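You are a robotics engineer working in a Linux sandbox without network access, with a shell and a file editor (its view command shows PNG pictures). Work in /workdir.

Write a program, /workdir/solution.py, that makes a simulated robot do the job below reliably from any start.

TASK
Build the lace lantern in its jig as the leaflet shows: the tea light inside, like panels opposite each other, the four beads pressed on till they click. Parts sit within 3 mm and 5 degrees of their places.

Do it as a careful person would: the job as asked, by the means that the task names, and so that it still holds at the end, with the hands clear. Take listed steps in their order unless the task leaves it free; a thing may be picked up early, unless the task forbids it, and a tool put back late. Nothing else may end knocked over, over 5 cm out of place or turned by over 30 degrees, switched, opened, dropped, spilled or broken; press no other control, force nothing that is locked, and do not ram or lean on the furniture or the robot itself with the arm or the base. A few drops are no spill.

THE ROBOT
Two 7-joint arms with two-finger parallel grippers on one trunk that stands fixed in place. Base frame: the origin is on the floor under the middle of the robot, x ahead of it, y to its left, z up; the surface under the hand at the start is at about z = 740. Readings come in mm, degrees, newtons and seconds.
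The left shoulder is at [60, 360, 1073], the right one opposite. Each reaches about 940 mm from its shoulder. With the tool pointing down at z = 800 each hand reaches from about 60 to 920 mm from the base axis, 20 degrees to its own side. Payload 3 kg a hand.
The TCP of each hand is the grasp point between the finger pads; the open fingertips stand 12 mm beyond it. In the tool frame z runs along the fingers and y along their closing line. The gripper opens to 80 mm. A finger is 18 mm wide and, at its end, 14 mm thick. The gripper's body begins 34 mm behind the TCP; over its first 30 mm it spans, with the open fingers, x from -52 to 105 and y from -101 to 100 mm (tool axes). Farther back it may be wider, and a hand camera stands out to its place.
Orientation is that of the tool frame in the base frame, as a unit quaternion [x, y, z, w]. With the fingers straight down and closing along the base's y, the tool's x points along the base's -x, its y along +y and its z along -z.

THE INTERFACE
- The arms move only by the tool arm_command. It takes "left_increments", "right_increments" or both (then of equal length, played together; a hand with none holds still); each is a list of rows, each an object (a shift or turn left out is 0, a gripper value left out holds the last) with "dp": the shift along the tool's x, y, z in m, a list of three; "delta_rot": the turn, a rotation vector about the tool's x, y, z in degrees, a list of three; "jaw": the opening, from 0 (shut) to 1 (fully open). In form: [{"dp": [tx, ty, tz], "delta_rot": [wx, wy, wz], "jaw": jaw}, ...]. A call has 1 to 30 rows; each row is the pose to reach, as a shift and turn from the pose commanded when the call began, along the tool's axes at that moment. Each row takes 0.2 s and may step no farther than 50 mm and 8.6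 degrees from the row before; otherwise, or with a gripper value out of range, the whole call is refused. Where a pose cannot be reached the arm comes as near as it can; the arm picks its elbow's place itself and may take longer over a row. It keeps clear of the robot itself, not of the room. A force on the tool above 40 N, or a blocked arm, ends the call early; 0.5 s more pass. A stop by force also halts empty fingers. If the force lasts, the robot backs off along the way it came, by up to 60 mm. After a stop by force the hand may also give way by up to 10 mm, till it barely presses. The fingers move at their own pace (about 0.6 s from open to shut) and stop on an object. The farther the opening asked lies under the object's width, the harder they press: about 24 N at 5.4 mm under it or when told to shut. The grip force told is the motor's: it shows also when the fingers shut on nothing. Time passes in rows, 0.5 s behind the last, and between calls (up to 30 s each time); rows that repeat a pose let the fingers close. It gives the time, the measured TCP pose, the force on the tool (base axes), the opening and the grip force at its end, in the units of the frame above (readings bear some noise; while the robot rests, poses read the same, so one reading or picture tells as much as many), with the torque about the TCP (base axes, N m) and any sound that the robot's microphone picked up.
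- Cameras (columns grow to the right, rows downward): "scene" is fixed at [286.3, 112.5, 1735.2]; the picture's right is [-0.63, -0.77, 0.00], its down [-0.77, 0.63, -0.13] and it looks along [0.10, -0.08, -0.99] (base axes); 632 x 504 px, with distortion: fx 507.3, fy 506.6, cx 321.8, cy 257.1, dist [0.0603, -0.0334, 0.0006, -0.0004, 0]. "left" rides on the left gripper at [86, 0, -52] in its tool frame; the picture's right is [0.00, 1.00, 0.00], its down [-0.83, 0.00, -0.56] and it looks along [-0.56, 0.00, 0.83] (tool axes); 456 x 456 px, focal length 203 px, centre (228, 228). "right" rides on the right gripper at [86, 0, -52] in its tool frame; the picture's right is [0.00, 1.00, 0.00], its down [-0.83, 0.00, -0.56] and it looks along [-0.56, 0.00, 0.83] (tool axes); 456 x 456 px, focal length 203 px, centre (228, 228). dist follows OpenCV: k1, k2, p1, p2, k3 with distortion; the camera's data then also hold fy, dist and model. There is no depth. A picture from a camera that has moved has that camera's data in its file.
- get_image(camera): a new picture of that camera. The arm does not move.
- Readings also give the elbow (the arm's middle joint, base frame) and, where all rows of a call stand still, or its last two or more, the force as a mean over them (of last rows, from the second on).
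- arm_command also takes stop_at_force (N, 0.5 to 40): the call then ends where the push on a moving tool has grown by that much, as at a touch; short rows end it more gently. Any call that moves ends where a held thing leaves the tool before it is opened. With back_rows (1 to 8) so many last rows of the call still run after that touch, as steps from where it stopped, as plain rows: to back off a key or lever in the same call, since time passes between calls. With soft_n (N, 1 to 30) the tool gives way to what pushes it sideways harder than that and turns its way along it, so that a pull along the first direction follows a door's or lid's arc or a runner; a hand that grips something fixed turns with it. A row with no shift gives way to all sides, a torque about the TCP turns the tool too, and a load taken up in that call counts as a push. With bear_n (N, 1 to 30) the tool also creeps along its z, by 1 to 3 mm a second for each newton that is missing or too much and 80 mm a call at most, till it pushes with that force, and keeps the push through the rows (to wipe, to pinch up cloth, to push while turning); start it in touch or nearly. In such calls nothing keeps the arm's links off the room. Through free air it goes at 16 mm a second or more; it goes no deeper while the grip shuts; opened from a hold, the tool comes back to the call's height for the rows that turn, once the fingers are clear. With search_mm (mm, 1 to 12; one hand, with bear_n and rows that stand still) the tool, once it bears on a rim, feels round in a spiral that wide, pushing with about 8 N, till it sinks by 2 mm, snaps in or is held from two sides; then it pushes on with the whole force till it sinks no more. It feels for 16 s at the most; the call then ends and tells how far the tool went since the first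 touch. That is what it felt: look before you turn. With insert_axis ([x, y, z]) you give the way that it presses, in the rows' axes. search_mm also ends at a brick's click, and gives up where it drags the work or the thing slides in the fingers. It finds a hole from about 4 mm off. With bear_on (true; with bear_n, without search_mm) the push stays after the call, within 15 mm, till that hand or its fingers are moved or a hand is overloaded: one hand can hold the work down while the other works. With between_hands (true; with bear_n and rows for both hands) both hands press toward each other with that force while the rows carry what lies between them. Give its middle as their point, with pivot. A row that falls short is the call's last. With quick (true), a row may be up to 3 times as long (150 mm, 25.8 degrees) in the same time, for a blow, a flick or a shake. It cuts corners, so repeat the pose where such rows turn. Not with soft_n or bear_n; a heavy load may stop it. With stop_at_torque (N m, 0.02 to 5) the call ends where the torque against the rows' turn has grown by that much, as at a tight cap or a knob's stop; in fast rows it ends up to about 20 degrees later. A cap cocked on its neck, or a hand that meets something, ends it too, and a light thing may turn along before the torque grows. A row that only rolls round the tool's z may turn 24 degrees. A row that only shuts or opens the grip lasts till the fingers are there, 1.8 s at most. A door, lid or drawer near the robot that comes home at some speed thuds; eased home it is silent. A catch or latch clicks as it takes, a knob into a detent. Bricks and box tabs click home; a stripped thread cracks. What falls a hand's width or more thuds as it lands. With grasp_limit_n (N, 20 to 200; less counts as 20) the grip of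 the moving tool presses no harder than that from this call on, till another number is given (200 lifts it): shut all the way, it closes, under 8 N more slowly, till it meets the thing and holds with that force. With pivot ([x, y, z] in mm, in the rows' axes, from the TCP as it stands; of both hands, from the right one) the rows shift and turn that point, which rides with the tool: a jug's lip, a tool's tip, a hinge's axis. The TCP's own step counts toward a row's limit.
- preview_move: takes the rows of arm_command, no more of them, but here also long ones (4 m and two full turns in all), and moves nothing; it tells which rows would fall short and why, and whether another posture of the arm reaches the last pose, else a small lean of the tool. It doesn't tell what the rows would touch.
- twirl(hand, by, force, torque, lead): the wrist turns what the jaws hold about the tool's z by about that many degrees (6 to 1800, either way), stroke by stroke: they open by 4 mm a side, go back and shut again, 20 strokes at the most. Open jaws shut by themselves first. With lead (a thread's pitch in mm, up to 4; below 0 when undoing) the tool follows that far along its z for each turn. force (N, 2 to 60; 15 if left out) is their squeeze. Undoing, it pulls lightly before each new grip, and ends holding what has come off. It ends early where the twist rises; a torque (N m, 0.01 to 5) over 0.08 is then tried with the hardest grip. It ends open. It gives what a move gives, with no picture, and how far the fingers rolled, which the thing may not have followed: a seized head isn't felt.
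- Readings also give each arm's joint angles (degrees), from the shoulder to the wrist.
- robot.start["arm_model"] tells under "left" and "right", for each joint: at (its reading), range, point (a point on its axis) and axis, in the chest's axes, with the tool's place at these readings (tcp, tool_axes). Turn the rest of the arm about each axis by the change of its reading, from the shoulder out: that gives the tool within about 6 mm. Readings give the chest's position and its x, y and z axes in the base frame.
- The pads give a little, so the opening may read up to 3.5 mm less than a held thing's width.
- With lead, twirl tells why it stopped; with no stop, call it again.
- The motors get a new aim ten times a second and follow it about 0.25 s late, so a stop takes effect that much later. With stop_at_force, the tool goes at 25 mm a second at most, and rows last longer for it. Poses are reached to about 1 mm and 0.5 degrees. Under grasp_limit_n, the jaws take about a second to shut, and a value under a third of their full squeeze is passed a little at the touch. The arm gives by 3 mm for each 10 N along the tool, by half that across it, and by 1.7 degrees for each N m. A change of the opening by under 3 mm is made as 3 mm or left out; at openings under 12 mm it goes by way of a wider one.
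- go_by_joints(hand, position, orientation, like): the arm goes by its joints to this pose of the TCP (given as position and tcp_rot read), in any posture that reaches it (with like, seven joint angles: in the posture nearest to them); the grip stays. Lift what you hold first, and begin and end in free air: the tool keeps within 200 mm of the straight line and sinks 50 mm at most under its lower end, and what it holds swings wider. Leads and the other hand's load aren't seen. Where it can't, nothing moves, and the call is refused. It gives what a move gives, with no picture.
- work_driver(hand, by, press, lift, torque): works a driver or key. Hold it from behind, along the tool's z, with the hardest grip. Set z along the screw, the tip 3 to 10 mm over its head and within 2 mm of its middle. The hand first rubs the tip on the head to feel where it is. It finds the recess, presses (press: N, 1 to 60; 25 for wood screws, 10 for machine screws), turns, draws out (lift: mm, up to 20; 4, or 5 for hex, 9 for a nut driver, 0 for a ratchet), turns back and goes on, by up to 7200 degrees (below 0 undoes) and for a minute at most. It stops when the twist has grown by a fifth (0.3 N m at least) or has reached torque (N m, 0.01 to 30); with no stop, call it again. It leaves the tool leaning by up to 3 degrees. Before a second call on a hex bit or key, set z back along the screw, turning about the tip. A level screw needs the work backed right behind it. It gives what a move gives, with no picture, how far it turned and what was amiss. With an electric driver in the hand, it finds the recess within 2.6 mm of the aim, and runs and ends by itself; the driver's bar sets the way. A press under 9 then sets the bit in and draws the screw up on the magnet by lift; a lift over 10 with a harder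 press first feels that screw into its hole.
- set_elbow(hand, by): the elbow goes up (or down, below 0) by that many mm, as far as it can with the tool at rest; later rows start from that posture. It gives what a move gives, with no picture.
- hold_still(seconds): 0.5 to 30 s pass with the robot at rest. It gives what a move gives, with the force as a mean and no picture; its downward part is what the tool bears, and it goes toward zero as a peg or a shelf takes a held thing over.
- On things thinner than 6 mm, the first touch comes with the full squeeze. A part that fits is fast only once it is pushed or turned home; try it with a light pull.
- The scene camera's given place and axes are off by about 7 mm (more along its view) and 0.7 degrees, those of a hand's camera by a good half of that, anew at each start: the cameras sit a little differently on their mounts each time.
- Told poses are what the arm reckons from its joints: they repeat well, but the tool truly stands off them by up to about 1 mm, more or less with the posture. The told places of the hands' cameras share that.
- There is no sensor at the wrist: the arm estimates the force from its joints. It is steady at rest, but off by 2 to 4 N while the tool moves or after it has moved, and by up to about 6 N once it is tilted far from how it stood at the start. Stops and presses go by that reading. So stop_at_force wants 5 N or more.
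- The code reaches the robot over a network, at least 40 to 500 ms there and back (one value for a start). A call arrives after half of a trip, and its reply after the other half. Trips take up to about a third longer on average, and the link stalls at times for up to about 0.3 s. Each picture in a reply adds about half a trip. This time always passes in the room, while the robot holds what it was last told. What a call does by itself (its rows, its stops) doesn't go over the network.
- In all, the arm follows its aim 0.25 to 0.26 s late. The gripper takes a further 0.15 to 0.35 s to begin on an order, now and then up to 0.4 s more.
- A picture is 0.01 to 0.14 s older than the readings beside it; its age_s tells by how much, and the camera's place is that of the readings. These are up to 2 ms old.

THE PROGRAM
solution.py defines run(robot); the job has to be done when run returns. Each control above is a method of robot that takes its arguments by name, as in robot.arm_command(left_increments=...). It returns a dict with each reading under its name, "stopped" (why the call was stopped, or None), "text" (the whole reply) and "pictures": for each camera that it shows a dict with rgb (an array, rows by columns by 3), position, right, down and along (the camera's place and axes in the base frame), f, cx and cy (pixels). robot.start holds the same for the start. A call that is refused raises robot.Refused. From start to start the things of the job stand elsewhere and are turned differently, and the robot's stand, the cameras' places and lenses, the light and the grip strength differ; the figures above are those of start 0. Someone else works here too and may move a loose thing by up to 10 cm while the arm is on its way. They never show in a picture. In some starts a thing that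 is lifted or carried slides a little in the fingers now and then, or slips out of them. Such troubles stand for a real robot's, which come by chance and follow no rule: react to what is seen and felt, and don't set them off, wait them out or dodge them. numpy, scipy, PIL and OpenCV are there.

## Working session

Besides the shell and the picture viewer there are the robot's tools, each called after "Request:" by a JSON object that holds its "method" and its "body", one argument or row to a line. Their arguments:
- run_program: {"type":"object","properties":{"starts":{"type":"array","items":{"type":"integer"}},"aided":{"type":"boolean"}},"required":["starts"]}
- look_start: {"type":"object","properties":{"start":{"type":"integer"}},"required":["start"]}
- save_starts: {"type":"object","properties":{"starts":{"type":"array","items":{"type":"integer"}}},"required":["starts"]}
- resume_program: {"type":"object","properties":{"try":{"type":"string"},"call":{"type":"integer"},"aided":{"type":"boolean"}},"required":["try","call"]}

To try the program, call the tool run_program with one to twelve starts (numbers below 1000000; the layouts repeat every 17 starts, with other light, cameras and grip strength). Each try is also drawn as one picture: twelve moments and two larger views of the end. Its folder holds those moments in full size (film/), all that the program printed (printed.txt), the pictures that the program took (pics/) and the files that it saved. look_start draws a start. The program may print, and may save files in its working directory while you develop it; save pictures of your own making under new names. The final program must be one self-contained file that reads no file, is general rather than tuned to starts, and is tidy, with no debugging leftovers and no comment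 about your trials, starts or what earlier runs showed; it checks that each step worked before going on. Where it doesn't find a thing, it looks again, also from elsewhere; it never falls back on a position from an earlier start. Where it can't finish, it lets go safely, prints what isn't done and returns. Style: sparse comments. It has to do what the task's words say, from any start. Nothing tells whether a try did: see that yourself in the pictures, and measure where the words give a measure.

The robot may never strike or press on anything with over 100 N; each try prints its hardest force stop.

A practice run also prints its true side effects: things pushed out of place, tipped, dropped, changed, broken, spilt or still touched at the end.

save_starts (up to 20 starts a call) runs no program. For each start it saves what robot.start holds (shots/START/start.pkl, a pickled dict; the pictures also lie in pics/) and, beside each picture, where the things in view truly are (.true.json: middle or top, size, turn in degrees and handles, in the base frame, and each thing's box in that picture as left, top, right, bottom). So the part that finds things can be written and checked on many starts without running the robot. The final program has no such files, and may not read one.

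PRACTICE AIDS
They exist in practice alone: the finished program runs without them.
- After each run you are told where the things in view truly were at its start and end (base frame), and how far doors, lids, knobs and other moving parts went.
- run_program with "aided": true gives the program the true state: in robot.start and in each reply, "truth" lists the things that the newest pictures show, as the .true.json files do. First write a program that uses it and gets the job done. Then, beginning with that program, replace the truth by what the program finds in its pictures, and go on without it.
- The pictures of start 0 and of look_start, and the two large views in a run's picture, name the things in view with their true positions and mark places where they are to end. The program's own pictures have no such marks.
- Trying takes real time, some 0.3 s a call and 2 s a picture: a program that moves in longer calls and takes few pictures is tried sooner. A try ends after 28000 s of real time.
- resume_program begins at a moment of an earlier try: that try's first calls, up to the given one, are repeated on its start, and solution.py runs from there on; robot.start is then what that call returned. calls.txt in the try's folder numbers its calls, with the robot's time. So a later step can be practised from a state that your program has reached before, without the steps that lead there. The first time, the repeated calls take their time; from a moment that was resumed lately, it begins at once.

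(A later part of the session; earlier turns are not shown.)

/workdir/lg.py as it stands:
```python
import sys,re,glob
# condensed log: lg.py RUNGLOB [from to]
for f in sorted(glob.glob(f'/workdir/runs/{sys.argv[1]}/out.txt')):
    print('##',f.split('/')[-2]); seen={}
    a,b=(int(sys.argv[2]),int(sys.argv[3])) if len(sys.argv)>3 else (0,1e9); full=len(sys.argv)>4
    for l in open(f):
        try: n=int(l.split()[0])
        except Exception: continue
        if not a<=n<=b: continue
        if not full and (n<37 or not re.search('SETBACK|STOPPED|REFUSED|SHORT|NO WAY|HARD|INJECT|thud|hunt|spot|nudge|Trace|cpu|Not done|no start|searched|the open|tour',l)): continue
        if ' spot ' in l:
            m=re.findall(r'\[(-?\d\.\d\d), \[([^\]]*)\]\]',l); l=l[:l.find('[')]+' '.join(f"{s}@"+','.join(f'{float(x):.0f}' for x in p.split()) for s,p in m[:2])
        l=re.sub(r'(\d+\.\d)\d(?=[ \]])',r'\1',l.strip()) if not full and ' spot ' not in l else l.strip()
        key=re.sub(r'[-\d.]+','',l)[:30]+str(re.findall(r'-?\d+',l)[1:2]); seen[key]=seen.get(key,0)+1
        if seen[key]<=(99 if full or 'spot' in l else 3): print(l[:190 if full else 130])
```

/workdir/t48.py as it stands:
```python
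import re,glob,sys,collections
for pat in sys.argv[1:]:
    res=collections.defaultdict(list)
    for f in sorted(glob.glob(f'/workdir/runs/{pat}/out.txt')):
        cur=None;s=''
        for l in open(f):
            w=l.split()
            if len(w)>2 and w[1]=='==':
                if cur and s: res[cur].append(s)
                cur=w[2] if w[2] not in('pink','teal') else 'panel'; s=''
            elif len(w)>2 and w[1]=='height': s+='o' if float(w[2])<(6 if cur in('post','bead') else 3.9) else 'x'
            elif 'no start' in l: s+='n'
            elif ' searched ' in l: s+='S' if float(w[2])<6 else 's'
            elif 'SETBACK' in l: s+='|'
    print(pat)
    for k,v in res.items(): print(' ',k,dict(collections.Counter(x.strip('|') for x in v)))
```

Request:
{"method": "run_program", "body": {
  "starts": [60,54,64,65,67,57,61,66]
}}

```text
start 60: the program ran to its end; ended at 731 s after 509 calls; force stops 0; side effects: none; picture: runs/032_start60/film.png
truly, at the start (base frame, mm): lantern post middle [514.0, 115.0, 813.0], turned -90.0 degrees; lantern post middle [514.0, 175.0, 813.0], turned -90.0 degrees; lantern post middle [454.0, 115.0, 813.0], turned -90.0 degrees; lantern post middle [454.0, 175.0, 813.0], turned -90.0 degrees; pink lace panel middle [529.0, -175.0, 796.0], turned -90.0 degrees; pink lace panel middle [425.0, -175.0, 796.0], turned -90.0 degrees; teal lace panel middle [477.0, -175.0, 796.0], turned -90.0 degrees; teal lace panel middle [373.0, -175.0, 796.0], turned -90.0 degrees; battery tea light middle [347.0, -21.0, 767.0], turned 158.0 degrees; lantern top frame middle [344.0, 215.0, 760.0], turned -90.0 degrees; lantern roof middle [356.0, -327.0, 771.0], turned -4.0 degrees; pearl end bead middle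 [275.0, -255.0, 757.0], turned 133.0 degrees; pearl end bead middle [336.0, -188.0, 757.0], turned 90.0 degrees; pearl end bead middle [282.0, 59.0, 757.0], turned 165.0 degrees; pearl end bead middle [557.0, -129.0, 757.0], turned -96.0 degrees; lantern leaflet middle [730.0, 6.0, 873.0], turned -96.0 degrees
truly, at the end (base frame, mm): lantern post middle [413.0, 28.0, 817.0], turned -90.0 degrees; lantern post middle [412.0, -56.0, 817.0], turned -90.0 degrees; lantern post middle [497.0, 28.0, 817.0], turned -90.0 degrees; lantern post middle [496.0, -56.0, 817.0], turned -90.0 degrees; pink lace panel middle [412.0, -14.0, 814.0], turned -90.0 degrees; teal lace panel middle [455.0, 29.0, 814.0], turned 180.0 degrees; teal lace panel middle [455.0, -56.0, 814.0], turned 180.0 degrees; lantern top frame middle [454.0, -14.0, 868.0], turned -90.0 degrees; lantern roof middle [454.0, -14.0, 888.0], turned 90.0 degrees; pearl end bead middle [413.0, 28.0, 881.0], turned 133.0 degrees; pearl end bead middle [497.0, 28.0, 881.0], turned 165.0 degrees; pearl end bead middle [412.0, -57.0, 882.0], turned 151.0 degrees; pearl end bead middle [496.0, -56.0, 881.0], turned -6.0 degrees
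The lantern is built.

start 54: the program ran to its end; ended at 857 s after 547 calls; force stops 0; side effects: none; picture: runs/032_start54/film.png
truly, at the start (base frame, mm): lantern post middle [614.0, 165.0, 813.0], turned -90.0 degrees; lantern post middle [614.0, 225.0, 813.0], turned -90.0 degrees; lantern post middle [554.0, 165.0, 813.0], turned -90.0 degrees; lantern post middle [554.0, 225.0, 813.0], turned -90.0 degrees; pink lace panel middle [629.0, -125.0, 796.0], turned -90.0 degrees; pink lace panel middle [525.0, -125.0, 796.0], turned -90.0 degrees; teal lace panel middle [577.0, -125.0, 796.0], turned -90.0 degrees; teal lace panel middle [473.0, -125.0, 796.0], turned -90.0 degrees; battery tea light middle [504.0, 133.0, 767.0], turned -172.0 degrees; lantern top frame middle [444.0, 265.0, 760.0], turned -90.0 degrees; lantern roof middle [547.0, -261.0, 771.0], turned -19.0 degrees; pearl end bead middle [368.0, -171.0, 757.0], turned 5.0 degrees; pearl end bead middle [444.0, -37.0, 757.0], turned 99.0 degrees; pearl end bead middle [355.0, -28.0, 749.0], turned 117.0 degrees; pearl end bead middle [397.0, -288.0, 757.0], turned 147.0 degrees; lantern leaflet middle [836.0, 103.0, 873.0], turned -98.0 degrees
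truly, at the end (base frame, mm): lantern post middle [512.0, 77.0, 817.0], turned -90.0 degrees; lantern post middle [596.0, -6.0, 817.0], turned -90.0 degrees; lantern post middle [596.0, 78.0, 817.0], turned -89.0 degrees; lantern post middle [512.0, -6.0, 817.0], turned -90.0 degrees; pink lace panel middle [597.0, 36.0, 814.0], turned -90.0 degrees; pink lace panel middle [512.0, 35.0, 814.0], turned -90.0 degrees; teal lace panel middle [554.0, 78.0, 814.0], turned 180.0 degrees; teal lace panel middle [553.0, -6.0, 814.0], turned -180.0 degrees; lantern top frame middle [554.0, 36.0, 868.0], turned -90.0 degrees; lantern roof middle [554.0, 37.0, 888.0], turned 0.0 degrees; pearl end bead middle [596.0, -6.0, 882.0], turned 50.0 degrees; pearl end bead middle [512.0, -6.0, 881.0], turned -167.0 degrees; pearl end bead middle [512.0, 77.0, 882.0], turned -154.0 degrees; pearl end bead middle [596.0, 78.0, 881.0], turned -138.0 degrees
The lantern is built.

start 64: the program ran to its end; ended at 1148 s after 585 calls; force stops 0; side effects: none; picture: runs/032_start64/film.png
truly, at the start (base frame, mm): lantern post middle [714.0, 115.0, 813.0], turned -90.0 degrees; lantern post middle [714.0, 175.0, 813.0], turned -90.0 degrees; lantern post middle [654.0, 115.0, 813.0], turned -90.0 degrees; lantern post middle [654.0, 175.0, 813.0], turned -90.0 degrees; pink lace panel middle [729.0, -175.0, 796.0], turned -90.0 degrees; pink lace panel middle [625.0, -175.0, 796.0], turned -90.0 degrees; teal lace panel middle [677.0, -175.0, 796.0], turned -90.0 degrees; teal lace panel middle [573.0, -175.0, 796.0], turned -90.0 degrees; battery tea light middle [524.0, 55.0, 767.0], turned -90.0 degrees; lantern top frame middle [544.0, 215.0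, 760.0], turned -90.0 degrees; lantern roof middle [709.0, -306.0, 771.0], turned -96.0 degrees; pearl end bead middle [471.0, -133.0, 757.0], turned 46.0 degrees; pearl end bead middle [756.0, -33.0, 757.0], turned -24.0 degrees; pearl end bead middle [744.0, -86.0, 757.0], turned 43.0 degrees; lantern base middle [654.0, -15.0, 757.0], turned -90.0 degrees; lantern project board middle [614.0, -15.0, 753.0], turned -90.0 degrees
truly, at the end (base frame, mm): lantern post middle [697.0, 27.0, 817.0], turned -180.0 degrees; lantern post middle [697.0, -57.0, 817.0], turned -90.0 degrees; lantern post middle [613.0, 27.0, 817.0], turned -90.0 degrees; lantern post middle [613.0, -57.0, 817.0], turned -90.0 degrees; pink lace panel middle [613.0, -15.0, 814.0], turned -90.0 degrees; teal lace panel middle [656.0, 27.0, 814.0], turned 180.0 degrees; teal lace panel middle [656.0, -57.0, 814.0], turned 180.0 degrees; lantern top frame middle [655.0, -15.0, 868.0], turned -90.0 degrees; lantern roof middle [654.0, -15.0, 888.0], turned -90.0 degrees; pearl end bead middle [613.0, -57.0, 881.0], turned 62.0 degrees; pearl end bead middle [697.0, 27.0, 881.0], turned -129.0 degrees; pearl end bead middle [697.0, -57.0, 881.0], turned 87.0 degrees; pearl end bead middle [613.0, 27.0, 881.0], turned 134.0 degrees
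The lantern is built.

start 65: the program ran to its end; ended at 782 s after 530 calls; force stops 0; side effects: none; picture: runs/032_start65/film.png
truly, at the start (base frame, mm): lantern post middle [564.0, 115.0, 813.0], turned -90.0 degrees; lantern post middle [564.0, 175.0, 813.0], turned -90.0 degrees; lantern post middle [504.0, 115.0, 813.0], turned -90.0 degrees; lantern post middle [504.0, 175.0, 813.0], turned -90.0 degrees; pink lace panel middle [579.0, -175.0, 796.0], turned -90.0 degrees; pink lace panel middle [475.0, -175.0, 796.0], turned -90.0 degrees; teal lace panel middle [527.0, -175.0, 796.0], turned -90.0 degrees; teal lace panel middle [423.0, -175.0, 796.0], turned -90.0 degrees; battery tea light middle [413.0, 99.0, 767.0], turned -37.0 degrees; lantern top frame middle [394.0, 215.0, 760.0], turned -90.0 degrees; lantern roof middle [517.0, -347.0, 771.0], turned -76.0 degrees; pearl end bead middle [305.0, 196.0, 749.0], turned 17.0 degrees; pearl end bead middle [594.0, -95.0, 757.0], turned 75.0 degrees; pearl end bead middle [347.0, 132.0, 757.0], turned 64.0 degrees; pearl end bead middle [382.0, -135.0, 757.0], turned 143.0 degrees; lantern leaflet middle [791.0, -3.0, 873.0], turned -95.0 degrees
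truly, at the end (base frame, mm): lantern post middle [462.0, 27.0, 817.0], turned -89.0 degrees; lantern post middle [463.0, -57.0, 817.0], turned -90.0 degrees; lantern post middle [546.0, 28.0, 817.0], turned -90.0 degrees; lantern post middle [547.0, -56.0, 817.0], turned -90.0 degrees; pink lace panel middle [547.0, -14.0, 814.0], turned -89.0 degrees; pink lace panel middle [463.0, -15.0, 814.0], turned -89.0 degrees; teal lace panel middle [505.0, 28.0, 814.0], turned -179.0 degrees; teal lace panel middle [505.0, -57.0, 814.0], turned -180.0 degrees; lantern top frame middle [504.0, -14.0, 868.0], turned -90.0 degrees; lantern roof middle [503.0, -13.0, 888.0], turned 0.0 degrees; pearl end bead middle [462.0, 27.0, 882.0], turned -28.0 degrees; pearl end bead middle [546.0, 28.0, 881.0], turned 75.0 degrees; pearl end bead middle [463.0, -57.0, 881.0], turned 64.0 degrees; pearl end bead middle [547.0, -56.0, 882.0], turned -156.0 degrees
The lantern is built.

start 67: the program ran to its end; ended at 861 s after 564 calls; force stops 0; side effects: none; picture: runs/032_start67/film.png
truly, at the start (base frame, mm): lantern post middle [564.0, 165.0, 813.0], turned -90.0 degrees; lantern post middle [564.0, 225.0, 813.0], turned -90.0 degrees; lantern post middle [504.0, 165.0, 813.0], turned -90.0 degrees; lantern post middle [504.0, 225.0, 813.0], turned -90.0 degrees; pink lace panel middle [579.0, -125.0, 796.0], turned -90.0 degrees; pink lace panel middle [475.0, -125.0, 796.0], turned -90.0 degrees; teal lace panel middle [527.0, -125.0, 796.0], turned -90.0 degrees; teal lace panel middle [423.0, -125.0, 796.0], turned -90.0 degrees; battery tea light middle [374.0, 105.0, 767.0], turned -90.0 degrees; lantern top frame middle [394.0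, 265.0, 760.0], turned -90.0 degrees; lantern roof middle [415.0, -305.0, 771.0], turned -24.0 degrees; pearl end bead middle [501.0, -75.0, 757.0], turned 113.0 degrees; pearl end bead middle [577.0, -192.0, 757.0], turned 40.0 degrees; pearl end bead middle [322.0, 28.0, 757.0], turned 75.0 degrees; pearl end bead middle [332.0, -48.0, 757.0], turned -179.0 degrees; lantern leaflet middle [770.0, 9.0, 873.0], turned -81.0 degrees
truly, at the end (base frame, mm): lantern post middle [546.0, 78.0, 817.0], turned -179.0 degrees; lantern post middle [462.0, -6.0, 817.0], turned -89.0 degrees; lantern post middle [462.0, 78.0, 817.0], turned -89.0 degrees; lantern post middle [546.0, -6.0, 817.0], turned -90.0 degrees; pink lace panel middle [461.0, 36.0, 814.0], turned -91.0 degrees; teal lace panel middle [504.0, 78.0, 814.0], turned -179.0 degrees; teal lace panel middle [504.0, -6.0, 814.0], turned -180.0 degrees; lantern top frame middle [504.0, 36.0, 868.0], turned -90.0 degrees; lantern roof middle [504.0, 37.0, 888.0], turned 0.0 degrees; pearl end bead middle [462.0, 78.0, 882.0], turned 113.0 degrees; pearl end bead middle [546.0, -6.0, 881.0], turned 70.0 degrees; pearl end bead middle [462.0, -6.0, 881.0], turned 62.0 degrees; pearl end bead middle [546.0, 78.0, 881.0], turned -157.0 degrees
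The lantern is built.

start 57: the program ran to its end; ended at 1038 s after 641 calls; force stops 0; side effects: none; picture: runs/032_start57/film.png
truly, at the start (base frame, mm): lantern post middle [614.0, 165.0, 813.0], turned -90.0 degrees; lantern post middle [614.0, 225.0, 813.0], turned -90.0 degrees; lantern post middle [554.0, 165.0, 813.0], turned -90.0 degrees; lantern post middle [554.0, 225.0, 813.0], turned -90.0 degrees; pink lace panel middle [629.0, -125.0, 796.0], turned -90.0 degrees; pink lace panel middle [525.0, -125.0, 796.0], turned -90.0 degrees; teal lace panel middle [577.0, -125.0, 796.0], turned -90.0 degrees; teal lace panel middle [473.0, -125.0, 796.0], turned -90.0 degrees; battery tea light middle [437.0, 146.0, 767.0], turned 132.0 degrees; lantern top frame middle [444.0, 265.0, 760.0], turned -90.0 degrees; lantern roof middle [480.0, -261.0, 771.0], turned 14.0 degrees; pearl end bead middle [635.0, -225.0, 757.0], turned 4.0 degrees; pearl end bead middle [719.0, 93.0, 748.0], turned 59.0 degrees; pearl end bead middle [355.0, 2.0, 749.0], turned -99.0 degrees; pearl end bead middle [542.0, -54.0, 757.0], turned 178.0 degrees; lantern base middle [554.0, 35.0, 757.0], turned -90.0 degrees
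truly, at the end (base frame, mm): lantern post middle [512.0, 76.0, 817.0], turned -91.0 degrees; lantern post middle [597.0, -6.0, 817.0], turned -91.0 degrees; lantern post middle [596.0, 77.0, 817.0], turned -90.0 degrees; lantern post middle [513.0, -7.0, 817.0], turned -88.0 degrees; pink lace panel middle [597.0, 36.0, 814.0], turned -89.0 degrees; pink lace panel middle [513.0, 34.0, 814.0], turned -90.0 degrees; teal lace panel middle [554.0, 76.0, 814.0], turned -179.0 degrees; teal lace panel middle [555.0, -6.0, 814.0], turned -179.0 degrees; lantern top frame middle [554.0, 35.0, 868.0], turned -90.0 degrees; lantern roof middle [554.0, 36.0, 888.0], turned 0.0 degrees; pearl end bead middle [597.0, -6.0, 882.0], turned 32.0 degrees; pearl end bead middle [596.0, 77.0, 882.0], turned 25.0 degrees; pearl end bead middle [513.0, 76.0, 882.0], turned 170.0 degrees; pearl end bead middle [513.0, -7.0, 881.0], turned -116.0 degrees
The lantern is built.

start 61: the program ran to its end; ended at 986 s after 654 calls; force stops 0; side effects: none; picture: runs/032_start61/film.png
truly, at the start (base frame, mm): lantern post middle [514.0, 115.0, 813.0], turned -90.0 degrees; lantern post middle [514.0, 175.0, 813.0], turned -90.0 degrees; lantern post middle [454.0, 115.0, 813.0], turned -90.0 degrees; lantern post middle [454.0, 175.0, 813.0], turned -90.0 degrees; pink lace panel middle [529.0, -175.0, 796.0], turned -90.0 degrees; pink lace panel middle [425.0, -175.0, 796.0], turned -90.0 degrees; teal lace panel middle [477.0, -175.0, 796.0], turned -90.0 degrees; teal lace panel middle [373.0, -175.0, 796.0], turned -90.0 degrees; battery tea light middle [346.0, 48.0, 767.0], turned 132.0 degrees; lantern top frame middle [344.0, 215.0,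 760.0], turned -90.0 degrees; lantern roof middle [372.0, -345.0, 771.0], turned 55.0 degrees; pearl end bead middle [562.0, 156.0, 757.0], turned -93.0 degrees; pearl end bead middle [579.0, -190.0, 748.0], turned 99.0 degrees; pearl end bead middle [523.0, -288.0, 757.0], turned 70.0 degrees; pearl end bead middle [366.0, -236.0, 757.0], turned 6.0 degrees; lantern leaflet middle [730.0, -108.0, 873.0], turned -99.0 degrees
truly, at the end (base frame, mm): lantern post middle [412.0, 27.0, 817.0], turned -90.0 degrees; lantern post middle [413.0, -57.0, 817.0], turned 180.0 degrees; lantern post middle [496.0, 27.0, 817.0], turned -90.0 degrees; lantern post middle [497.0, -57.0, 817.0], turned -90.0 degrees; pink lace panel middle [412.0, -15.0, 814.0], turned -90.0 degrees; teal lace panel middle [455.0, 27.0, 814.0], turned 180.0 degrees; teal lace panel middle [454.0, -57.0, 814.0], turned -179.0 degrees; lantern top frame middle [455.0, -15.0, 868.0], turned -90.0 degrees; lantern roof middle [454.0, -14.0, 888.0], turned 180.0 degrees; pearl end bead middle [413.0, -57.0, 881.0], turned -124.0 degrees; pearl end bead middle [496.0, 27.0, 881.0], turned 112.0 degrees; pearl end bead middle [497.0, -57.0, 881.0], turned 115.0 degrees; pearl end bead middle [412.0, 27.0, 882.0], turned 51.0 degrees
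The lantern is built.

start 66: the program ran to its end; ended at 1160 s after 697 calls; force stops 0; side effects: none; picture: runs/032_start66/film.png
truly, at the start (base frame, mm): lantern post middle [564.0, 215.0, 813.0], turned -90.0 degrees; lantern post middle [564.0, 275.0, 813.0], turned -90.0 degrees; lantern post middle [504.0, 215.0, 813.0], turned -90.0 degrees; lantern post middle [504.0, 275.0, 813.0], turned -90.0 degrees; pink lace panel middle [579.0, -75.0, 796.0], turned -90.0 degrees; pink lace panel middle [475.0, -75.0, 796.0], turned -90.0 degrees; teal lace panel middle [527.0, -75.0, 796.0], turned -90.0 degrees; teal lace panel middle [423.0, -75.0, 796.0], turned -90.0 degrees; battery tea light middle [372.0, 97.0, 767.0], turned 110.0 degrees; lantern top frame middle [394.0, 315.0, 760.0], turned -90.0 degrees; lantern roof middle [405.0, -233.0, 771.0], turned -159.0 degrees; pearl end bead middle [498.0, -37.0, 757.0], turned 87.0 degrees; pearl end bead middle [666.0, -40.0, 748.0], turned 88.0 degrees; pearl end bead middle [587.0, 84.0, 757.0], turned -30.0 degrees; pearl end bead middle [668.0, 41.0, 748.0], turned -92.0 degrees; lantern base middle [504.0, 85.0, 757.0], turned -90.0 degrees
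truly, at the end (base frame, mm): lantern post middle [462.0, 44.0, 817.0], turned -90.0 degrees; lantern post middle [546.0, 127.0, 817.0], turned -180.0 degrees; lantern post middle [546.0, 43.0, 817.0], turned -90.0 degrees; lantern post middle [462.0, 127.0, 817.0], turned -89.0 degrees; pink lace panel middle [462.0, 85.0, 814.0], turned -91.0 degrees; teal lace panel middle [504.0, 127.0, 814.0], turned 0.0 degrees; teal lace panel middle [504.0, 44.0, 814.0], turned 179.0 degrees; lantern top frame middle [503.0, 86.0, 868.0], turned 180.0 degrees; lantern roof middle [504.0, 85.0, 888.0], turned 180.0 degrees; pearl end bead middle [462.0, 127.0, 881.0], turned 67.0 degrees; pearl end bead middle [546.0, 127.0, 881.0], turned -115.0 degrees; pearl end bead middle [462.0, 44.0, 881.0], turned -45.0 degrees; pearl end bead middle [546.0, 43.0, 881.0], turned 44.0 degrees
The lantern is built.
```

```bash
cd /workdir; rm -rf src_v7; cp -r src src_v7; python3 t48.py '032_*'; python3 lg.py '032_*' | grep -v -e 'NO WAY' -e cpu | cut -c1-110; grep -h 'cal score' runs/032_*/out.txt | cut -d' ' -f4 | tr '\n' ' '
```

```text
032_*
  tea {'o': 8}
  post {'o': 27, 'xS': 5}
  panel {'o': 32}
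  frame {'o': 8}
  bead {'o': 30, 'xS': 2}
  roof {'o': 8}
## 032_start54
47 spot bead 0.49@-185,-206,-18,0,0,0 0.49@-185,-206,-18,0,0,0
56 spot bead 0.36@-198,-63,-26,-0,-0,0 0.36@-198,-63,-26,-0,0,-0
387 SETBACK bead it is no longer where it was
391 hunt bead [-101.9 -178.6 -18. ] [-109.7 -71.9 -8.2]
399 spot bead 0.64@-107,-172,-18,0,0,-0 0.61@-107,-172,-18,0,0,-0
## 032_start57
49 spot bead 0.43@173,52,-18,-111,29,111 0.43@173,52,-18,-111,29,111
60 spot bead 0.34@-199,-33,-26,-0,-0,-0 0.34@-199,-33,-26,-0,0,-0
95 into the open bead [-11.8 -88.8 -8.2] None
95 into the open bead [164.7 57.1 -17.8] 4.34
123 spot bead 0.79@-159,67,-10,32,86,-32 0.78@-159,67,-10,32,86,-33
123 into the open bead [-11.8 -88.8 -8.2] None
123 into the open bead [-152. 60.2 -9.6] 7.54
147 spot bead 0.77@53,303,-18,-0,-0,0 0.74@53,303,-18,-0,-0,0
147 into the open bead [-11.8 -88.8 -8.2] None
202 searched -1.4 [ 1.0 -3.2 -1.4 -0.1 -0.1 -0.9]
404 into the open bead [-11.8 -88.8 -8.2] 7.64
408 SETBACK frame it is no longer where it was
412 hunt bead [ 59.8 -95.6 -18. ] [-77.8 391.6 -26. ] [-11.8 -88.8 -8.2]
423 spot bead 0.65@63,-98,-18,0,0,0 0.62@63,-98,-18,0,0,0
423 into the open bead [ 63.3 -98.2 -8.1] 5.02
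454 spot bead 0.75@-151,60,-18,0,0,-0 0.74@-151,59,-18,-0,-0,90
## 032_start60
49 spot bead 0.52@104,-114,-18,0,0,-0 0.52@104,-114,-18,0,-0,-0
## 032_start61
48 spot bead 0.49@108,171,-18,0,-0,0 0.49@108,171,-18,0,-0,0
57 spot bead 0.28@133,-175,-18,127,0,-127 0.25@133,-175,-18,127,0,-127
87 into the open bead [ 123.6 -174.9 -17.9] None
119 into the open bead [ 123.6 -174.9 -17.9] None
128 STOPPED left stopped in row 5 (left hand): the held thing left the tool; the commanded pose is now the mea
128 SETBACK post it slipped out of the fingers
131 hunt post [139.3 244.6 -26. ] [ 59.6 187.8 0. ] [ 60.6 188.2 47.4]
139 spot post 0.59@61,191,-4,0,0,-1 0.50@61,191,96,128,126,-0
139 into the open bead [ 123.6 -174.9 -17.9] None
325 into the open bead [ 123.6 -174.9 -17.9] 4.10
353 spot bead 0.72@-155,1,-10,0,90,-0 0.68@-154,1,-10,0,90,-0
353 into the open bead [-144.7 0.8 -9.6] 6.26
385 spot bead 0.76@-143,-45,-10,-101,41,101 0.75@-143,-45,-10,-101,41,102
385 into the open bead [-150.1 -38.5 -9.8] 12.28
419 spot bead 0.75@-156,13,-18,-0,0,-0 0.72@-156,13,-18,-0,0,-0
## 032_start64
43 spot bead 0.52@102,-18,-18,0,-0,-0 0.52@102,-18,-18,0,-0,0
78 into the open bead [ 89.9 -70.6 -8.3] 4.37
106 spot bead 0.76@-149,-0,-18,0,-0,-0 0.74@-149,-0,-18,-0,0,-15
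106 into the open bead [102.1 -18.2 -8.1] 2.48
135 spot bead 0.77@-150,80,-18,-0,-0,-90 0.76@-150,80,-18,0,0,-0
255 searched -0.9 [ 2.1 -3.3 -0.9 0.0 0.1 -0.0]
## 032_start65
47 spot bead 0.42@-198,211,-26,0,0,-0 0.42@-198,211,-26,-0,0,-0
137 searched -0.9 [-1.1 -1.5 -0.9 0.0 -0.5 0.2]
416 searched 1.1 [ 2.4 -0.8 1.1 -0.4 -0.3 -0.9]
## 032_start66
48 spot bead 0.44@172,-125,-18,-127,1,127 0.40@172,-125,-18,-127,1,127
56 spot bead 0.42@174,-44,-18,127,1,-127 0.40@159,-44,-18,-0,90,0
90 into the open bead [ -5.8 -121.6 -8.2] None
90 into the open bead [82.9 -0.9 -8.3] 4.20
121 spot bead 0.81@-151,-0,-18,-0,0,-0 0.81@-151,-0,-18,-0,0,-75
121 into the open bead [ -5.8 -121.6 -8.2] None
121 into the open bead [ 161.8 -125.1 -18.0] 6.97
151 spot bead 0.82@-159,89,-10,37,84,-37 0.82@-159,89,-11,36,84,-36
151 into the open bead [ -5.8 -121.6 -8.2] None
151 into the open bead [163.8 -43.9 -17.9] 11.34
184 spot bead 0.74@-155,-81,-18,-0,0,0 0.71@-155,-81,-18,-0,0,0
184 into the open bead [-152.3 81.7 -9.9] 13.91
213 spot bead 0.72@-133,116,-18,-0,0,-0 0.69@-133,116,-18,-0,0,-0
597 nudge bead [ -5.8 -121.6 -8.2] right 40.0 [ 21.1 -145.6 -2.9 -127.2 127.2 0. ] [ 21.1 -118.6 -2.9] [ -5.8 
615 spot bead 0.72@-5,-102,-18,0,0,-0 0.72@-5,-102,-18,0,0,0
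658 HEARD [heard: thud]
658 STOPPED right stopped (right hand): the held thing left the tool; the commanded pose is now the measured o
658 SETBACK roof it slipped out of the fingers
661 hunt roof [ -38.4 -288.3 -18. ] [ 16.1 -40.8 84.8] [30.5 42.3 69.6] [ -48.3 -249.2 0. ] [ -98.4 -317.9 5.6
669 spot roof 0.61@-63,-273,-17,-0,-0,31 0.58@-63,-273,-16,0,-0,31
## 032_start67
91 searched -2.4 [ 1.4 -2.2 -2.4 0.1 -0.1 -0.8]
125 STOPPED left stopped in row 3 (left hand): it sank and bears again, or is held from two sides; the command
125 searched -0.4 [-0.2 -2.5 -0.4 -0.5 -0.4 -0.3]
439 STOPPED right stopped in row 4 (right hand): the held thing left the tool; the commanded pose is now the m
439 SETBACK bead it slipped out of the fingers
444 hunt bead [ 33.8 -40.7 72.5] [-171.4 -82.7 0. ] [-171.8 -81.8 -8.2]
449 spot bead 0.22@9,-52,114,-90,53,90 0.09@63,-50,-18,-0,-0,0
462 spot bead 0.67@-172,-83,-18,0,0,0 0.67@-172,-83,-18,0,0,-0
523 searched 1.6 [ 2.4 1.3 1.6 0.0 0.1 -0.8]
[0.78] [0.76] [0.78] [0.77] [0.79] [0.76] [0.79] [0.77] [0.78] [0.76] [0.76] [0.77] [0.75] [0.78] [0.78] [0.78] 
```

Request:
{"method": "run_program", "body": {
  "starts": [100,101,102,103,104,105,106,107,108]
}}

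```text
start 100: the program ran to its end; ended at 1043 s after 637 calls; force stops 0; side effects: none; picture: runs/033_start100/film.png
truly, at the start (base frame, mm): lantern post middle [564.0, 215.0, 813.0], turned -90.0 degrees; lantern post middle [564.0, 275.0, 813.0], turned -90.0 degrees; lantern post middle [504.0, 215.0, 813.0], turned -90.0 degrees; lantern post middle [504.0, 275.0, 813.0], turned -90.0 degrees; pink lace panel middle [579.0, -75.0, 796.0], turned -90.0 degrees; pink lace panel middle [475.0, -75.0, 796.0], turned -90.0 degrees; teal lace panel middle [527.0, -75.0, 796.0], turned -90.0 degrees; teal lace panel middle [423.0, -75.0, 796.0], turned -90.0 degrees; battery tea light middle [372.0, 97.0, 767.0], turned 110.0 degrees; lantern top frame middle [394.0, 315.0, 760.0], turned -90.0 degrees; lantern roof middle [405.0, -233.0, 771.0], turned -159.0 degrees; pearl end bead middle [498.0, -37.0, 757.0], turned 87.0 degrees; pearl end bead middle [666.0, -40.0, 748.0], turned 88.0 degrees; pearl end bead middle [587.0, 84.0, 757.0], turned -30.0 degrees; pearl end bead middle [668.0, 41.0, 748.0], turned -92.0 degrees; lantern base middle [504.0, 85.0, 757.0], turned -90.0 degrees
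truly, at the end (base frame, mm): lantern post middle [462.0, 127.0, 817.0], turned -89.0 degrees; lantern post middle [462.0, 44.0, 817.0], turned -90.0 degrees; lantern post middle [546.0, 128.0, 817.0], turned -89.0 degrees; lantern post middle [546.0, 43.0, 817.0], turned -89.0 degrees; pink lace panel middle [462.0, 86.0, 814.0], turned -90.0 degrees; teal lace panel middle [504.0, 128.0, 814.0], turned 0.0 degrees; teal lace panel middle [504.0, 43.0, 814.0], turned 180.0 degrees; lantern top frame middle [504.0, 86.0, 868.0], turned -90.0 degrees; lantern roof middle [504.0, 86.0, 888.0], turned -90.0 degrees; pearl end bead middle [462.0, 127.0, 881.0], turned 82.0 degrees; pearl end bead middle [546.0, 43.0, 881.0], turned 81.0 degrees; pearl end bead middle [546.0, 128.0, 881.0], turned -27.0 degrees; pearl end bead middle [462.0, 44.0, 881.0], turned 85.0 degrees
The lantern is built.

start 101: the program ran to its end; ended at 883 s after 559 calls; force stops 0; side effects: none; picture: runs/033_start101/film.png
truly, at the start (base frame, mm): lantern post middle [564.0, 165.0, 813.0], turned -90.0 degrees; lantern post middle [564.0, 225.0, 813.0], turned -90.0 degrees; lantern post middle [504.0, 165.0, 813.0], turned -90.0 degrees; lantern post middle [504.0, 225.0, 813.0], turned -90.0 degrees; pink lace panel middle [579.0, -125.0, 796.0], turned -90.0 degrees; pink lace panel middle [475.0, -125.0, 796.0], turned -90.0 degrees; teal lace panel middle [527.0, -125.0, 796.0], turned -90.0 degrees; teal lace panel middle [423.0, -125.0, 796.0], turned -90.0 degrees; battery tea light middle [374.0, 105.0, 767.0], turned -90.0 degrees; lantern top frame middle [394.0, 265.0, 760.0], turned -90.0 degrees; lantern roof middle [415.0, -305.0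, 771.0], turned -24.0 degrees; pearl end bead middle [501.0, -75.0, 757.0], turned 113.0 degrees; pearl end bead middle [577.0, -192.0, 757.0], turned 40.0 degrees; pearl end bead middle [322.0, 28.0, 757.0], turned 75.0 degrees; pearl end bead middle [332.0, -48.0, 757.0], turned -179.0 degrees; lantern leaflet middle [770.0, 9.0, 873.0], turned -81.0 degrees
truly, at the end (base frame, mm): lantern post middle [463.0, 78.0, 817.0], turned -89.0 degrees; lantern post middle [463.0, -7.0, 817.0], turned -92.0 degrees; lantern post middle [547.0, 77.0, 817.0], turned -90.0 degrees; lantern post middle [547.0, -6.0, 817.0], turned -89.0 degrees; pink lace panel middle [463.0, 36.0, 814.0], turned -90.0 degrees; teal lace panel middle [505.0, 78.0, 814.0], turned 180.0 degrees; teal lace panel middle [505.0, -6.0, 814.0], turned 180.0 degrees; lantern top frame middle [505.0, 35.0, 868.0], turned -89.0 degrees; lantern roof middle [505.0, 36.0, 888.0], turned 0.0 degrees; pearl end bead middle [463.0, 78.0, 881.0], turned 98.0 degrees; pearl end bead middle [547.0, -6.0, 881.0], turned 70.0 degrees; pearl end bead middle [547.0, 77.0, 881.0], turned 74.0 degrees; pearl end bead middle [463.0, -7.0, 881.0], turned 179.0 degrees
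The lantern is built.

start 102: the program ran to its end; ended at 958 s after 537 calls; force stops 0; side effects: none; picture: runs/033_start102/film.png
truly, at the start (base frame, mm): lantern post middle [564.0, 115.0, 813.0], turned -90.0 degrees; lantern post middle [564.0, 175.0, 813.0], turned -90.0 degrees; lantern post middle [504.0, 115.0, 813.0], turned -90.0 degrees; lantern post middle [504.0, 175.0, 813.0], turned -90.0 degrees; pink lace panel middle [579.0, -175.0, 796.0], turned -90.0 degrees; pink lace panel middle [475.0, -175.0, 796.0], turned -90.0 degrees; teal lace panel middle [527.0, -175.0, 796.0], turned -90.0 degrees; teal lace panel middle [423.0, -175.0, 796.0], turned -90.0 degrees; battery tea light middle [388.0, -24.0, 767.0], turned 102.0 degrees; lantern top frame middle [394.0, 215.0, 760.0], turned -90.0 degrees; lantern roof middle [548.0, -306.0, 771.0], turned 118.0 degrees; pearl end bead middle [623.0, 61.0, 749.0], turned 47.0 degrees; pearl end bead middle [455.0, 134.0, 757.0], turned -22.0 degrees; pearl end bead middle [342.0, 110.0, 757.0], turned -60.0 degrees; pearl end bead middle [337.0, -244.0, 757.0], turned 175.0 degrees; lantern leaflet middle [781.0, -100.0, 873.0], turned -93.0 degrees
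truly, at the end (base frame, mm): lantern post middle [546.0, 27.0, 817.0], turned -179.0 degrees; lantern post middle [547.0, -57.0, 817.0], turned -91.0 degrees; lantern post middle [462.0, 27.0, 817.0], turned -89.0 degrees; lantern post middle [463.0, -57.0, 817.0], turned -90.0 degrees; pink lace panel middle [547.0, -15.0, 814.0], turned -90.0 degrees; pink lace panel middle [462.0, -15.0, 814.0], turned -90.0 degrees; teal lace panel middle [505.0, 28.0, 814.0], turned 180.0 degrees; teal lace panel middle [505.0, -57.0, 814.0], turned -180.0 degrees; lantern top frame middle [504.0, -15.0, 868.0], turned -90.0 degrees; lantern roof middle [504.0, -14.0, 888.0], turned -180.0 degrees; pearl end bead middle [546.0, 27.0, 881.0], turned 18.0 degrees; pearl end bead middle [547.0, -57.0, 881.0], turned -82.0 degrees; pearl end bead middle [463.0, -57.0, 881.0], turned -61.0 degrees; pearl end bead middle [462.0, 28.0, 882.0], turned -124.0 degrees
The lantern is built.

start 103: the program ran to its end; ended at 984 s after 585 calls; force stops 0; side effects: none; picture: runs/033_start103/film.png
truly, at the start (base frame, mm): lantern post middle [564.0, 115.0, 813.0], turned -90.0 degrees; lantern post middle [564.0, 175.0, 813.0], turned -90.0 degrees; lantern post middle [504.0, 115.0, 813.0], turned -90.0 degrees; lantern post middle [504.0, 175.0, 813.0], turned -90.0 degrees; pink lace panel middle [579.0, -175.0, 796.0], turned -90.0 degrees; pink lace panel middle [475.0, -175.0, 796.0], turned -90.0 degrees; teal lace panel middle [527.0, -175.0, 796.0], turned -90.0 degrees; teal lace panel middle [423.0, -175.0, 796.0], turned -90.0 degrees; battery tea light middle [373.0, 25.0, 767.0], turned 12.0 degrees; lantern top frame middle [394.0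, 215.0, 760.0], turned -90.0 degrees; lantern roof middle [463.0, -325.0, 771.0], turned -158.0 degrees; pearl end bead middle [607.0, 37.0, 757.0], turned 30.0 degrees; pearl end bead middle [534.0, -239.0, 757.0], turned 50.0 degrees; pearl end bead middle [305.0, -259.0, 749.0], turned -133.0 degrees; pearl end bead middle [367.0, -78.0, 757.0], turned 111.0 degrees; lantern base middle [504.0, -15.0, 757.0], turned -90.0 degrees
truly, at the end (base frame, mm): lantern post middle [547.0, 27.0, 817.0], turned -90.0 degrees; lantern post middle [547.0, -57.0, 817.0], turned -90.0 degrees; lantern post middle [463.0, 27.0, 817.0], turned -91.0 degrees; lantern post middle [463.0, -57.0, 817.0], turned -91.0 degrees; pink lace panel middle [547.0, -15.0, 814.0], turned -90.0 degrees; pink lace panel middle [463.0, -15.0, 814.0], turned -90.0 degrees; teal lace panel middle [505.0, 28.0, 814.0], turned 180.0 degrees; teal lace panel middle [506.0, -56.0, 814.0], turned -180.0 degrees; lantern top frame middle [505.0, -15.0, 868.0], turned -90.0 degrees; lantern roof middle [504.0, -15.0, 888.0], turned -90.0 degrees; pearl end bead middle [547.0, 27.0, 881.0], turned -114.0 degrees; pearl end bead middle [547.0, -57.0, 881.0], turned 74.0 degrees; pearl end bead middle [463.0, 27.0, 881.0], turned -88.0 degrees; pearl end bead middle [463.0, -57.0, 881.0], turned 142.0 degrees
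The lantern is built.

start 104: the program ran to its end; ended at 980 s after 596 calls; force stops 0; side effects: none; picture: runs/033_start104/film.png
truly, at the start (base frame, mm): lantern post middle [664.0, 165.0, 813.0], turned -90.0 degrees; lantern post middle [664.0, 225.0, 813.0], turned -90.0 degrees; lantern post middle [604.0, 165.0, 813.0], turned -90.0 degrees; lantern post middle [604.0, 225.0, 813.0], turned -90.0 degrees; pink lace panel middle [679.0, -125.0, 796.0], turned -90.0 degrees; pink lace panel middle [575.0, -125.0, 796.0], turned -90.0 degrees; teal lace panel middle [627.0, -125.0, 796.0], turned -90.0 degrees; teal lace panel middle [523.0, -125.0, 796.0], turned -90.0 degrees; battery tea light middle [475.0, 132.0, 767.0], turned 69.0 degrees; lantern top frame middle [494.0, 265.0, 760.0], turned -90.0 degrees; lantern roof middle [475.0, -251.0, 771.0], turned -33.0 degrees; pearl end bead middle [689.0, 11.0, 757.0], turned 169.0 degrees; pearl end bead middle [439.0, -179.0, 757.0], turned 117.0 degrees; pearl end bead middle [520.0, -44.0, 757.0], turned 76.0 degrees; pearl end bead middle [422.0, -70.0, 757.0], turned -9.0 degrees; lantern base middle [604.0, 35.0, 757.0], turned -90.0 degrees
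truly, at the end (base frame, mm): lantern post middle [646.0, -7.0, 817.0], turned 180.0 degrees; lantern post middle [646.0, 78.0, 817.0], turned 180.0 degrees; lantern post middle [562.0, -6.0, 817.0], turned -90.0 degrees; lantern post middle [562.0, 78.0, 817.0], turned -90.0 degrees; pink lace panel middle [646.0, 35.0, 814.0], turned -90.0 degrees; pink lace panel middle [562.0, 36.0, 814.0], turned -90.0 degrees; teal lace panel middle [604.0, 78.0, 814.0], turned 180.0 degrees; teal lace panel middle [604.0, -7.0, 814.0], turned -180.0 degrees; lantern top frame middle [604.0, 35.0, 868.0], turned -90.0 degrees; lantern roof middle [604.0, 36.0, 888.0], turned 0.0 degrees; pearl end bead middle [562.0, -6.0, 881.0], turned 49.0 degrees; pearl end bead middle [562.0, 78.0, 881.0], turned 131.0 degrees; pearl end bead middle [646.0, -7.0, 881.0], turned -28.0 degrees; pearl end bead middle [646.0, 78.0, 881.0], turned 21.0 degrees
The lantern is built.

start 105: the program ran to its end; ended at 974 s after 584 calls; force stops 1, the hardest at 40 N; side effects: none; picture: runs/033_start105/film.png
truly, at the start (base frame, mm): lantern post middle [614.0, 165.0, 813.0], turned -90.0 degrees; lantern post middle [614.0, 225.0, 813.0], turned -90.0 degrees; lantern post middle [554.0, 165.0, 813.0], turned -90.0 degrees; lantern post middle [554.0, 225.0, 813.0], turned -90.0 degrees; pink lace panel middle [629.0, -125.0, 796.0], turned -90.0 degrees; pink lace panel middle [525.0, -125.0, 796.0], turned -90.0 degrees; teal lace panel middle [577.0, -125.0, 796.0], turned -90.0 degrees; teal lace panel middle [473.0, -125.0, 796.0], turned -90.0 degrees; battery tea light middle [504.0, 133.0, 767.0], turned -172.0 degrees; lantern top frame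 middle [444.0, 265.0, 760.0], turned -90.0 degrees; lantern roof middle [547.0, -261.0, 771.0], turned -19.0 degrees; pearl end bead middle [368.0, -171.0, 757.0], turned 5.0 degrees; pearl end bead middle [444.0, -37.0, 757.0], turned 99.0 degrees; pearl end bead middle [355.0, -28.0, 749.0], turned 117.0 degrees; pearl end bead middle [397.0, -288.0, 757.0], turned 147.0 degrees; lantern base middle [554.0, 35.0, 757.0], turned -90.0 degrees
truly, at the end (base frame, mm): lantern post middle [512.0, 77.0, 817.0], turned -91.0 degrees; lantern post middle [513.0, -6.0, 817.0], turned -89.0 degrees; lantern post middle [597.0, 78.0, 817.0], turned -90.0 degrees; lantern post middle [596.0, -6.0, 817.0], turned -91.0 degrees; pink lace panel middle [597.0, 36.0, 814.0], turned -89.0 degrees; pink lace panel middle [512.0, 35.0, 814.0], turned -90.0 degrees; teal lace panel middle [555.0, 78.0, 814.0], turned -180.0 degrees; teal lace panel middle [555.0, -6.0, 814.0], turned -179.0 degrees; lantern top frame middle [554.0, 36.0, 868.0], turned -89.0 degrees; lantern roof middle [554.0, 37.0, 888.0], turned 0.0 degrees; pearl end bead middle [513.0, -6.0, 881.0], turned 40.0 degrees; pearl end bead middle [596.0, -6.0, 882.0], turned 172.0 degrees; pearl end bead middle [513.0, 77.0, 881.0], turned -109.0 degrees; pearl end bead middle [597.0, 78.0, 881.0], turned -137.0 degrees
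The lantern is built.

start 106: the program ran to its end; ended at 892 s after 601 calls; force stops 0; side effects: none; picture: runs/033_start106/film.png
truly, at the start (base frame, mm): lantern post middle [564.0, 165.0, 813.0], turned -90.0 degrees; lantern post middle [564.0, 225.0, 813.0], turned -90.0 degrees; lantern post middle [504.0, 165.0, 813.0], turned -90.0 degrees; lantern post middle [504.0, 225.0, 813.0], turned -90.0 degrees; pink lace panel middle [579.0, -125.0, 796.0], turned -90.0 degrees; pink lace panel middle [475.0, -125.0, 796.0], turned -90.0 degrees; teal lace panel middle [527.0, -125.0, 796.0], turned -90.0 degrees; teal lace panel middle [423.0, -125.0, 796.0], turned -90.0 degrees; battery tea light middle [409.0, 159.0, 767.0], turned 53.0 degrees; lantern top frame middle [394.0, 265.0, 760.0], turned -90.0 degrees; lantern roof middle [548.0, -258.0, 771.0], turned 179.0 degrees; pearl end bead middle [595.0, -31.0, 757.0], turned 68.0 degrees; pearl end bead middle [339.0, -138.0, 757.0], turned 75.0 degrees; pearl end bead middle [430.0, -60.0, 757.0], turned -12.0 degrees; pearl end bead middle [500.0, -93.0, 757.0], turned -66.0 degrees; lantern leaflet middle [776.0, 71.0, 873.0], turned -86.0 degrees
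truly, at the end (base frame, mm): lantern post middle [462.0, -6.0, 817.0], turned -90.0 degrees; lantern post middle [546.0, 78.0, 817.0], turned 180.0 degrees; lantern post middle [545.0, -6.0, 817.0], turned -91.0 degrees; lantern post middle [462.0, 78.0, 817.0], turned -88.0 degrees; pink lace panel middle [546.0, 36.0, 814.0], turned -89.0 degrees; pink lace panel middle [462.0, 36.0, 814.0], turned -90.0 degrees; teal lace panel middle [504.0, 78.0, 814.0], turned -180.0 degrees; teal lace panel middle [503.0, -7.0, 814.0], turned 180.0 degrees; lantern top frame middle [503.0, 37.0, 868.0], turned -90.0 degrees; lantern roof middle [503.0, 37.0, 888.0], turned 180.0 degrees; pearl end bead middle [545.0, -6.0, 881.0], turned 127.0 degrees; pearl end bead middle [546.0, 78.0, 881.0], turned 118.0 degrees; pearl end bead middle [462.0, -6.0, 881.0], turned 31.0 degrees; pearl end bead middle [462.0, 78.0, 881.0], turned -62.0 degrees
The lantern is built.

start 107: the program ran to its end; ended at 718 s after 346 calls; force stops 0; side effects: none; picture: runs/033_start107/film.png
truly, at the start (base frame, mm): lantern post middle [514.0, 65.0, 813.0], turned -90.0 degrees; lantern post middle [514.0, 125.0, 813.0], turned -90.0 degrees; lantern post middle [454.0, 65.0, 813.0], turned -90.0 degrees; lantern post middle [454.0, 125.0, 813.0], turned -90.0 degrees; pink lace panel middle [529.0, -225.0, 796.0], turned -90.0 degrees; pink lace panel middle [425.0, -225.0, 796.0], turned -90.0 degrees; teal lace panel middle [477.0, -225.0, 796.0], turned -90.0 degrees; teal lace panel middle [373.0, -225.0, 796.0], turned -90.0 degrees; battery tea light middle [357.0, -45.0, 767.0], turned 95.0 degrees; lantern top frame middle [344.0, 165.0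, 760.0], turned -90.0 degrees; lantern roof middle [415.0, -379.0, 771.0], turned 125.0 degrees; pearl end bead middle [519.0, -302.0, 757.0], turned -176.0 degrees; pearl end bead middle [553.0, 81.0, 757.0], turned 87.0 degrees; pearl end bead middle [443.0, -150.0, 757.0], turned 104.0 degrees; pearl end bead middle [328.0, -273.0, 757.0], turned -130.0 degrees; lantern base middle [454.0, -65.0, 757.0], turned -90.0 degrees
truly, at the end (base frame, mm): lantern post middle [497.0, -22.0, 817.0], turned -180.0 degrees; lantern post middle [413.0, -106.0, 817.0], turned -90.0 degrees; lantern post middle [413.0, -22.0, 817.0], turned -90.0 degrees; lantern post middle [496.0, -106.0, 817.0], turned -90.0 degrees; pink lace panel middle [576.0, -141.0, 747.0], turned -5.0 degrees; pink lace panel middle [497.0, -63.0, 814.0], turned -91.0 degrees; teal lace panel middle [477.0, -225.0, 796.0], turned -90.0 degrees; teal lace panel middle [373.0, -225.0, 796.0], turned -90.0 degrees; battery tea light middle [455.0, -64.0, 779.0], turned 5.0 degrees; lantern top frame middle [344.0, 165.0, 760.0], turned -90.0 degrees; lantern roof middle [415.0, -379.0, 771.0], turned 125.0 degrees; pearl end bead middle [519.0, -302.0, 757.0], turned -176.0 degrees; pearl end bead middle [553.0, 81.0, 757.0], turned 87.0 degrees; pearl end bead middle [443.0, -150.0, 757.0], turned 104.0 degrees; pearl end bead middle [328.0, -273.0, 757.0], turned -130.0 degrees
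Not done: pink panel, teal panel, teal panel, frame, bead, bead, bead, bead, roof

start 108: the program ran to its end; ended at 1156 s after 632 calls; force stops 0; side effects: none; picture: runs/033_start108/film.png
truly, at the start (base frame, mm): lantern post middle [614.0, 165.0, 813.0], turned -90.0 degrees; lantern post middle [614.0, 225.0, 813.0], turned -90.0 degrees; lantern post middle [554.0, 165.0, 813.0], turned -90.0 degrees; lantern post middle [554.0, 225.0, 813.0], turned -90.0 degrees; pink lace panel middle [629.0, -125.0, 796.0], turned -90.0 degrees; pink lace panel middle [525.0, -125.0, 796.0], turned -90.0 degrees; teal lace panel middle [577.0, -125.0, 796.0], turned -90.0 degrees; teal lace panel middle [473.0, -125.0, 796.0], turned -90.0 degrees; battery tea light middle [437.0, 146.0, 767.0], turned 132.0 degrees; lantern top frame middle [444.0, 265.0, 760.0], turned -90.0 degrees; lantern roof middle [480.0, -261.0, 771.0], turned 14.0 degrees; pearl end bead middle [635.0, -225.0, 757.0], turned 4.0 degrees; pearl end bead middle [719.0, 92.0, 748.0], turned 59.0 degrees; pearl end bead middle [355.0, 2.0, 749.0], turned -99.0 degrees; pearl end bead middle [542.0, -54.0, 757.0], turned 178.0 degrees; lantern base middle [554.0, 35.0, 757.0], turned -90.0 degrees
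truly, at the end (base frame, mm): lantern post middle [513.0, -6.0, 817.0], turned -90.0 degrees; lantern post middle [596.0, 78.0, 817.0], turned 179.0 degrees; lantern post middle [596.0, -6.0, 817.0], turned -90.0 degrees; lantern post middle [513.0, 78.0, 817.0], turned -90.0 degrees; pink lace panel middle [597.0, 36.0, 814.0], turned -90.0 degrees; pink lace panel middle [513.0, 36.0, 814.0], turned -90.0 degrees; teal lace panel middle [555.0, 78.0, 814.0], turned 180.0 degrees; teal lace panel middle [555.0, -6.0, 814.0], turned 180.0 degrees; lantern top frame middle [554.0, 36.0, 868.0], turned -90.0 degrees; lantern roof middle [554.0, 37.0, 888.0], turned 0.0 degrees; pearl end bead middle [596.0, -6.0, 881.0], turned 35.0 degrees; pearl end bead middle [596.0, 78.0, 881.0], turned 25.0 degrees; pearl end bead middle [513.0, 78.0, 881.0], turned 170.0 degrees; pearl end bead middle [513.0, -6.0, 881.0], turned -154.0 degrees
The lantern is built.
```

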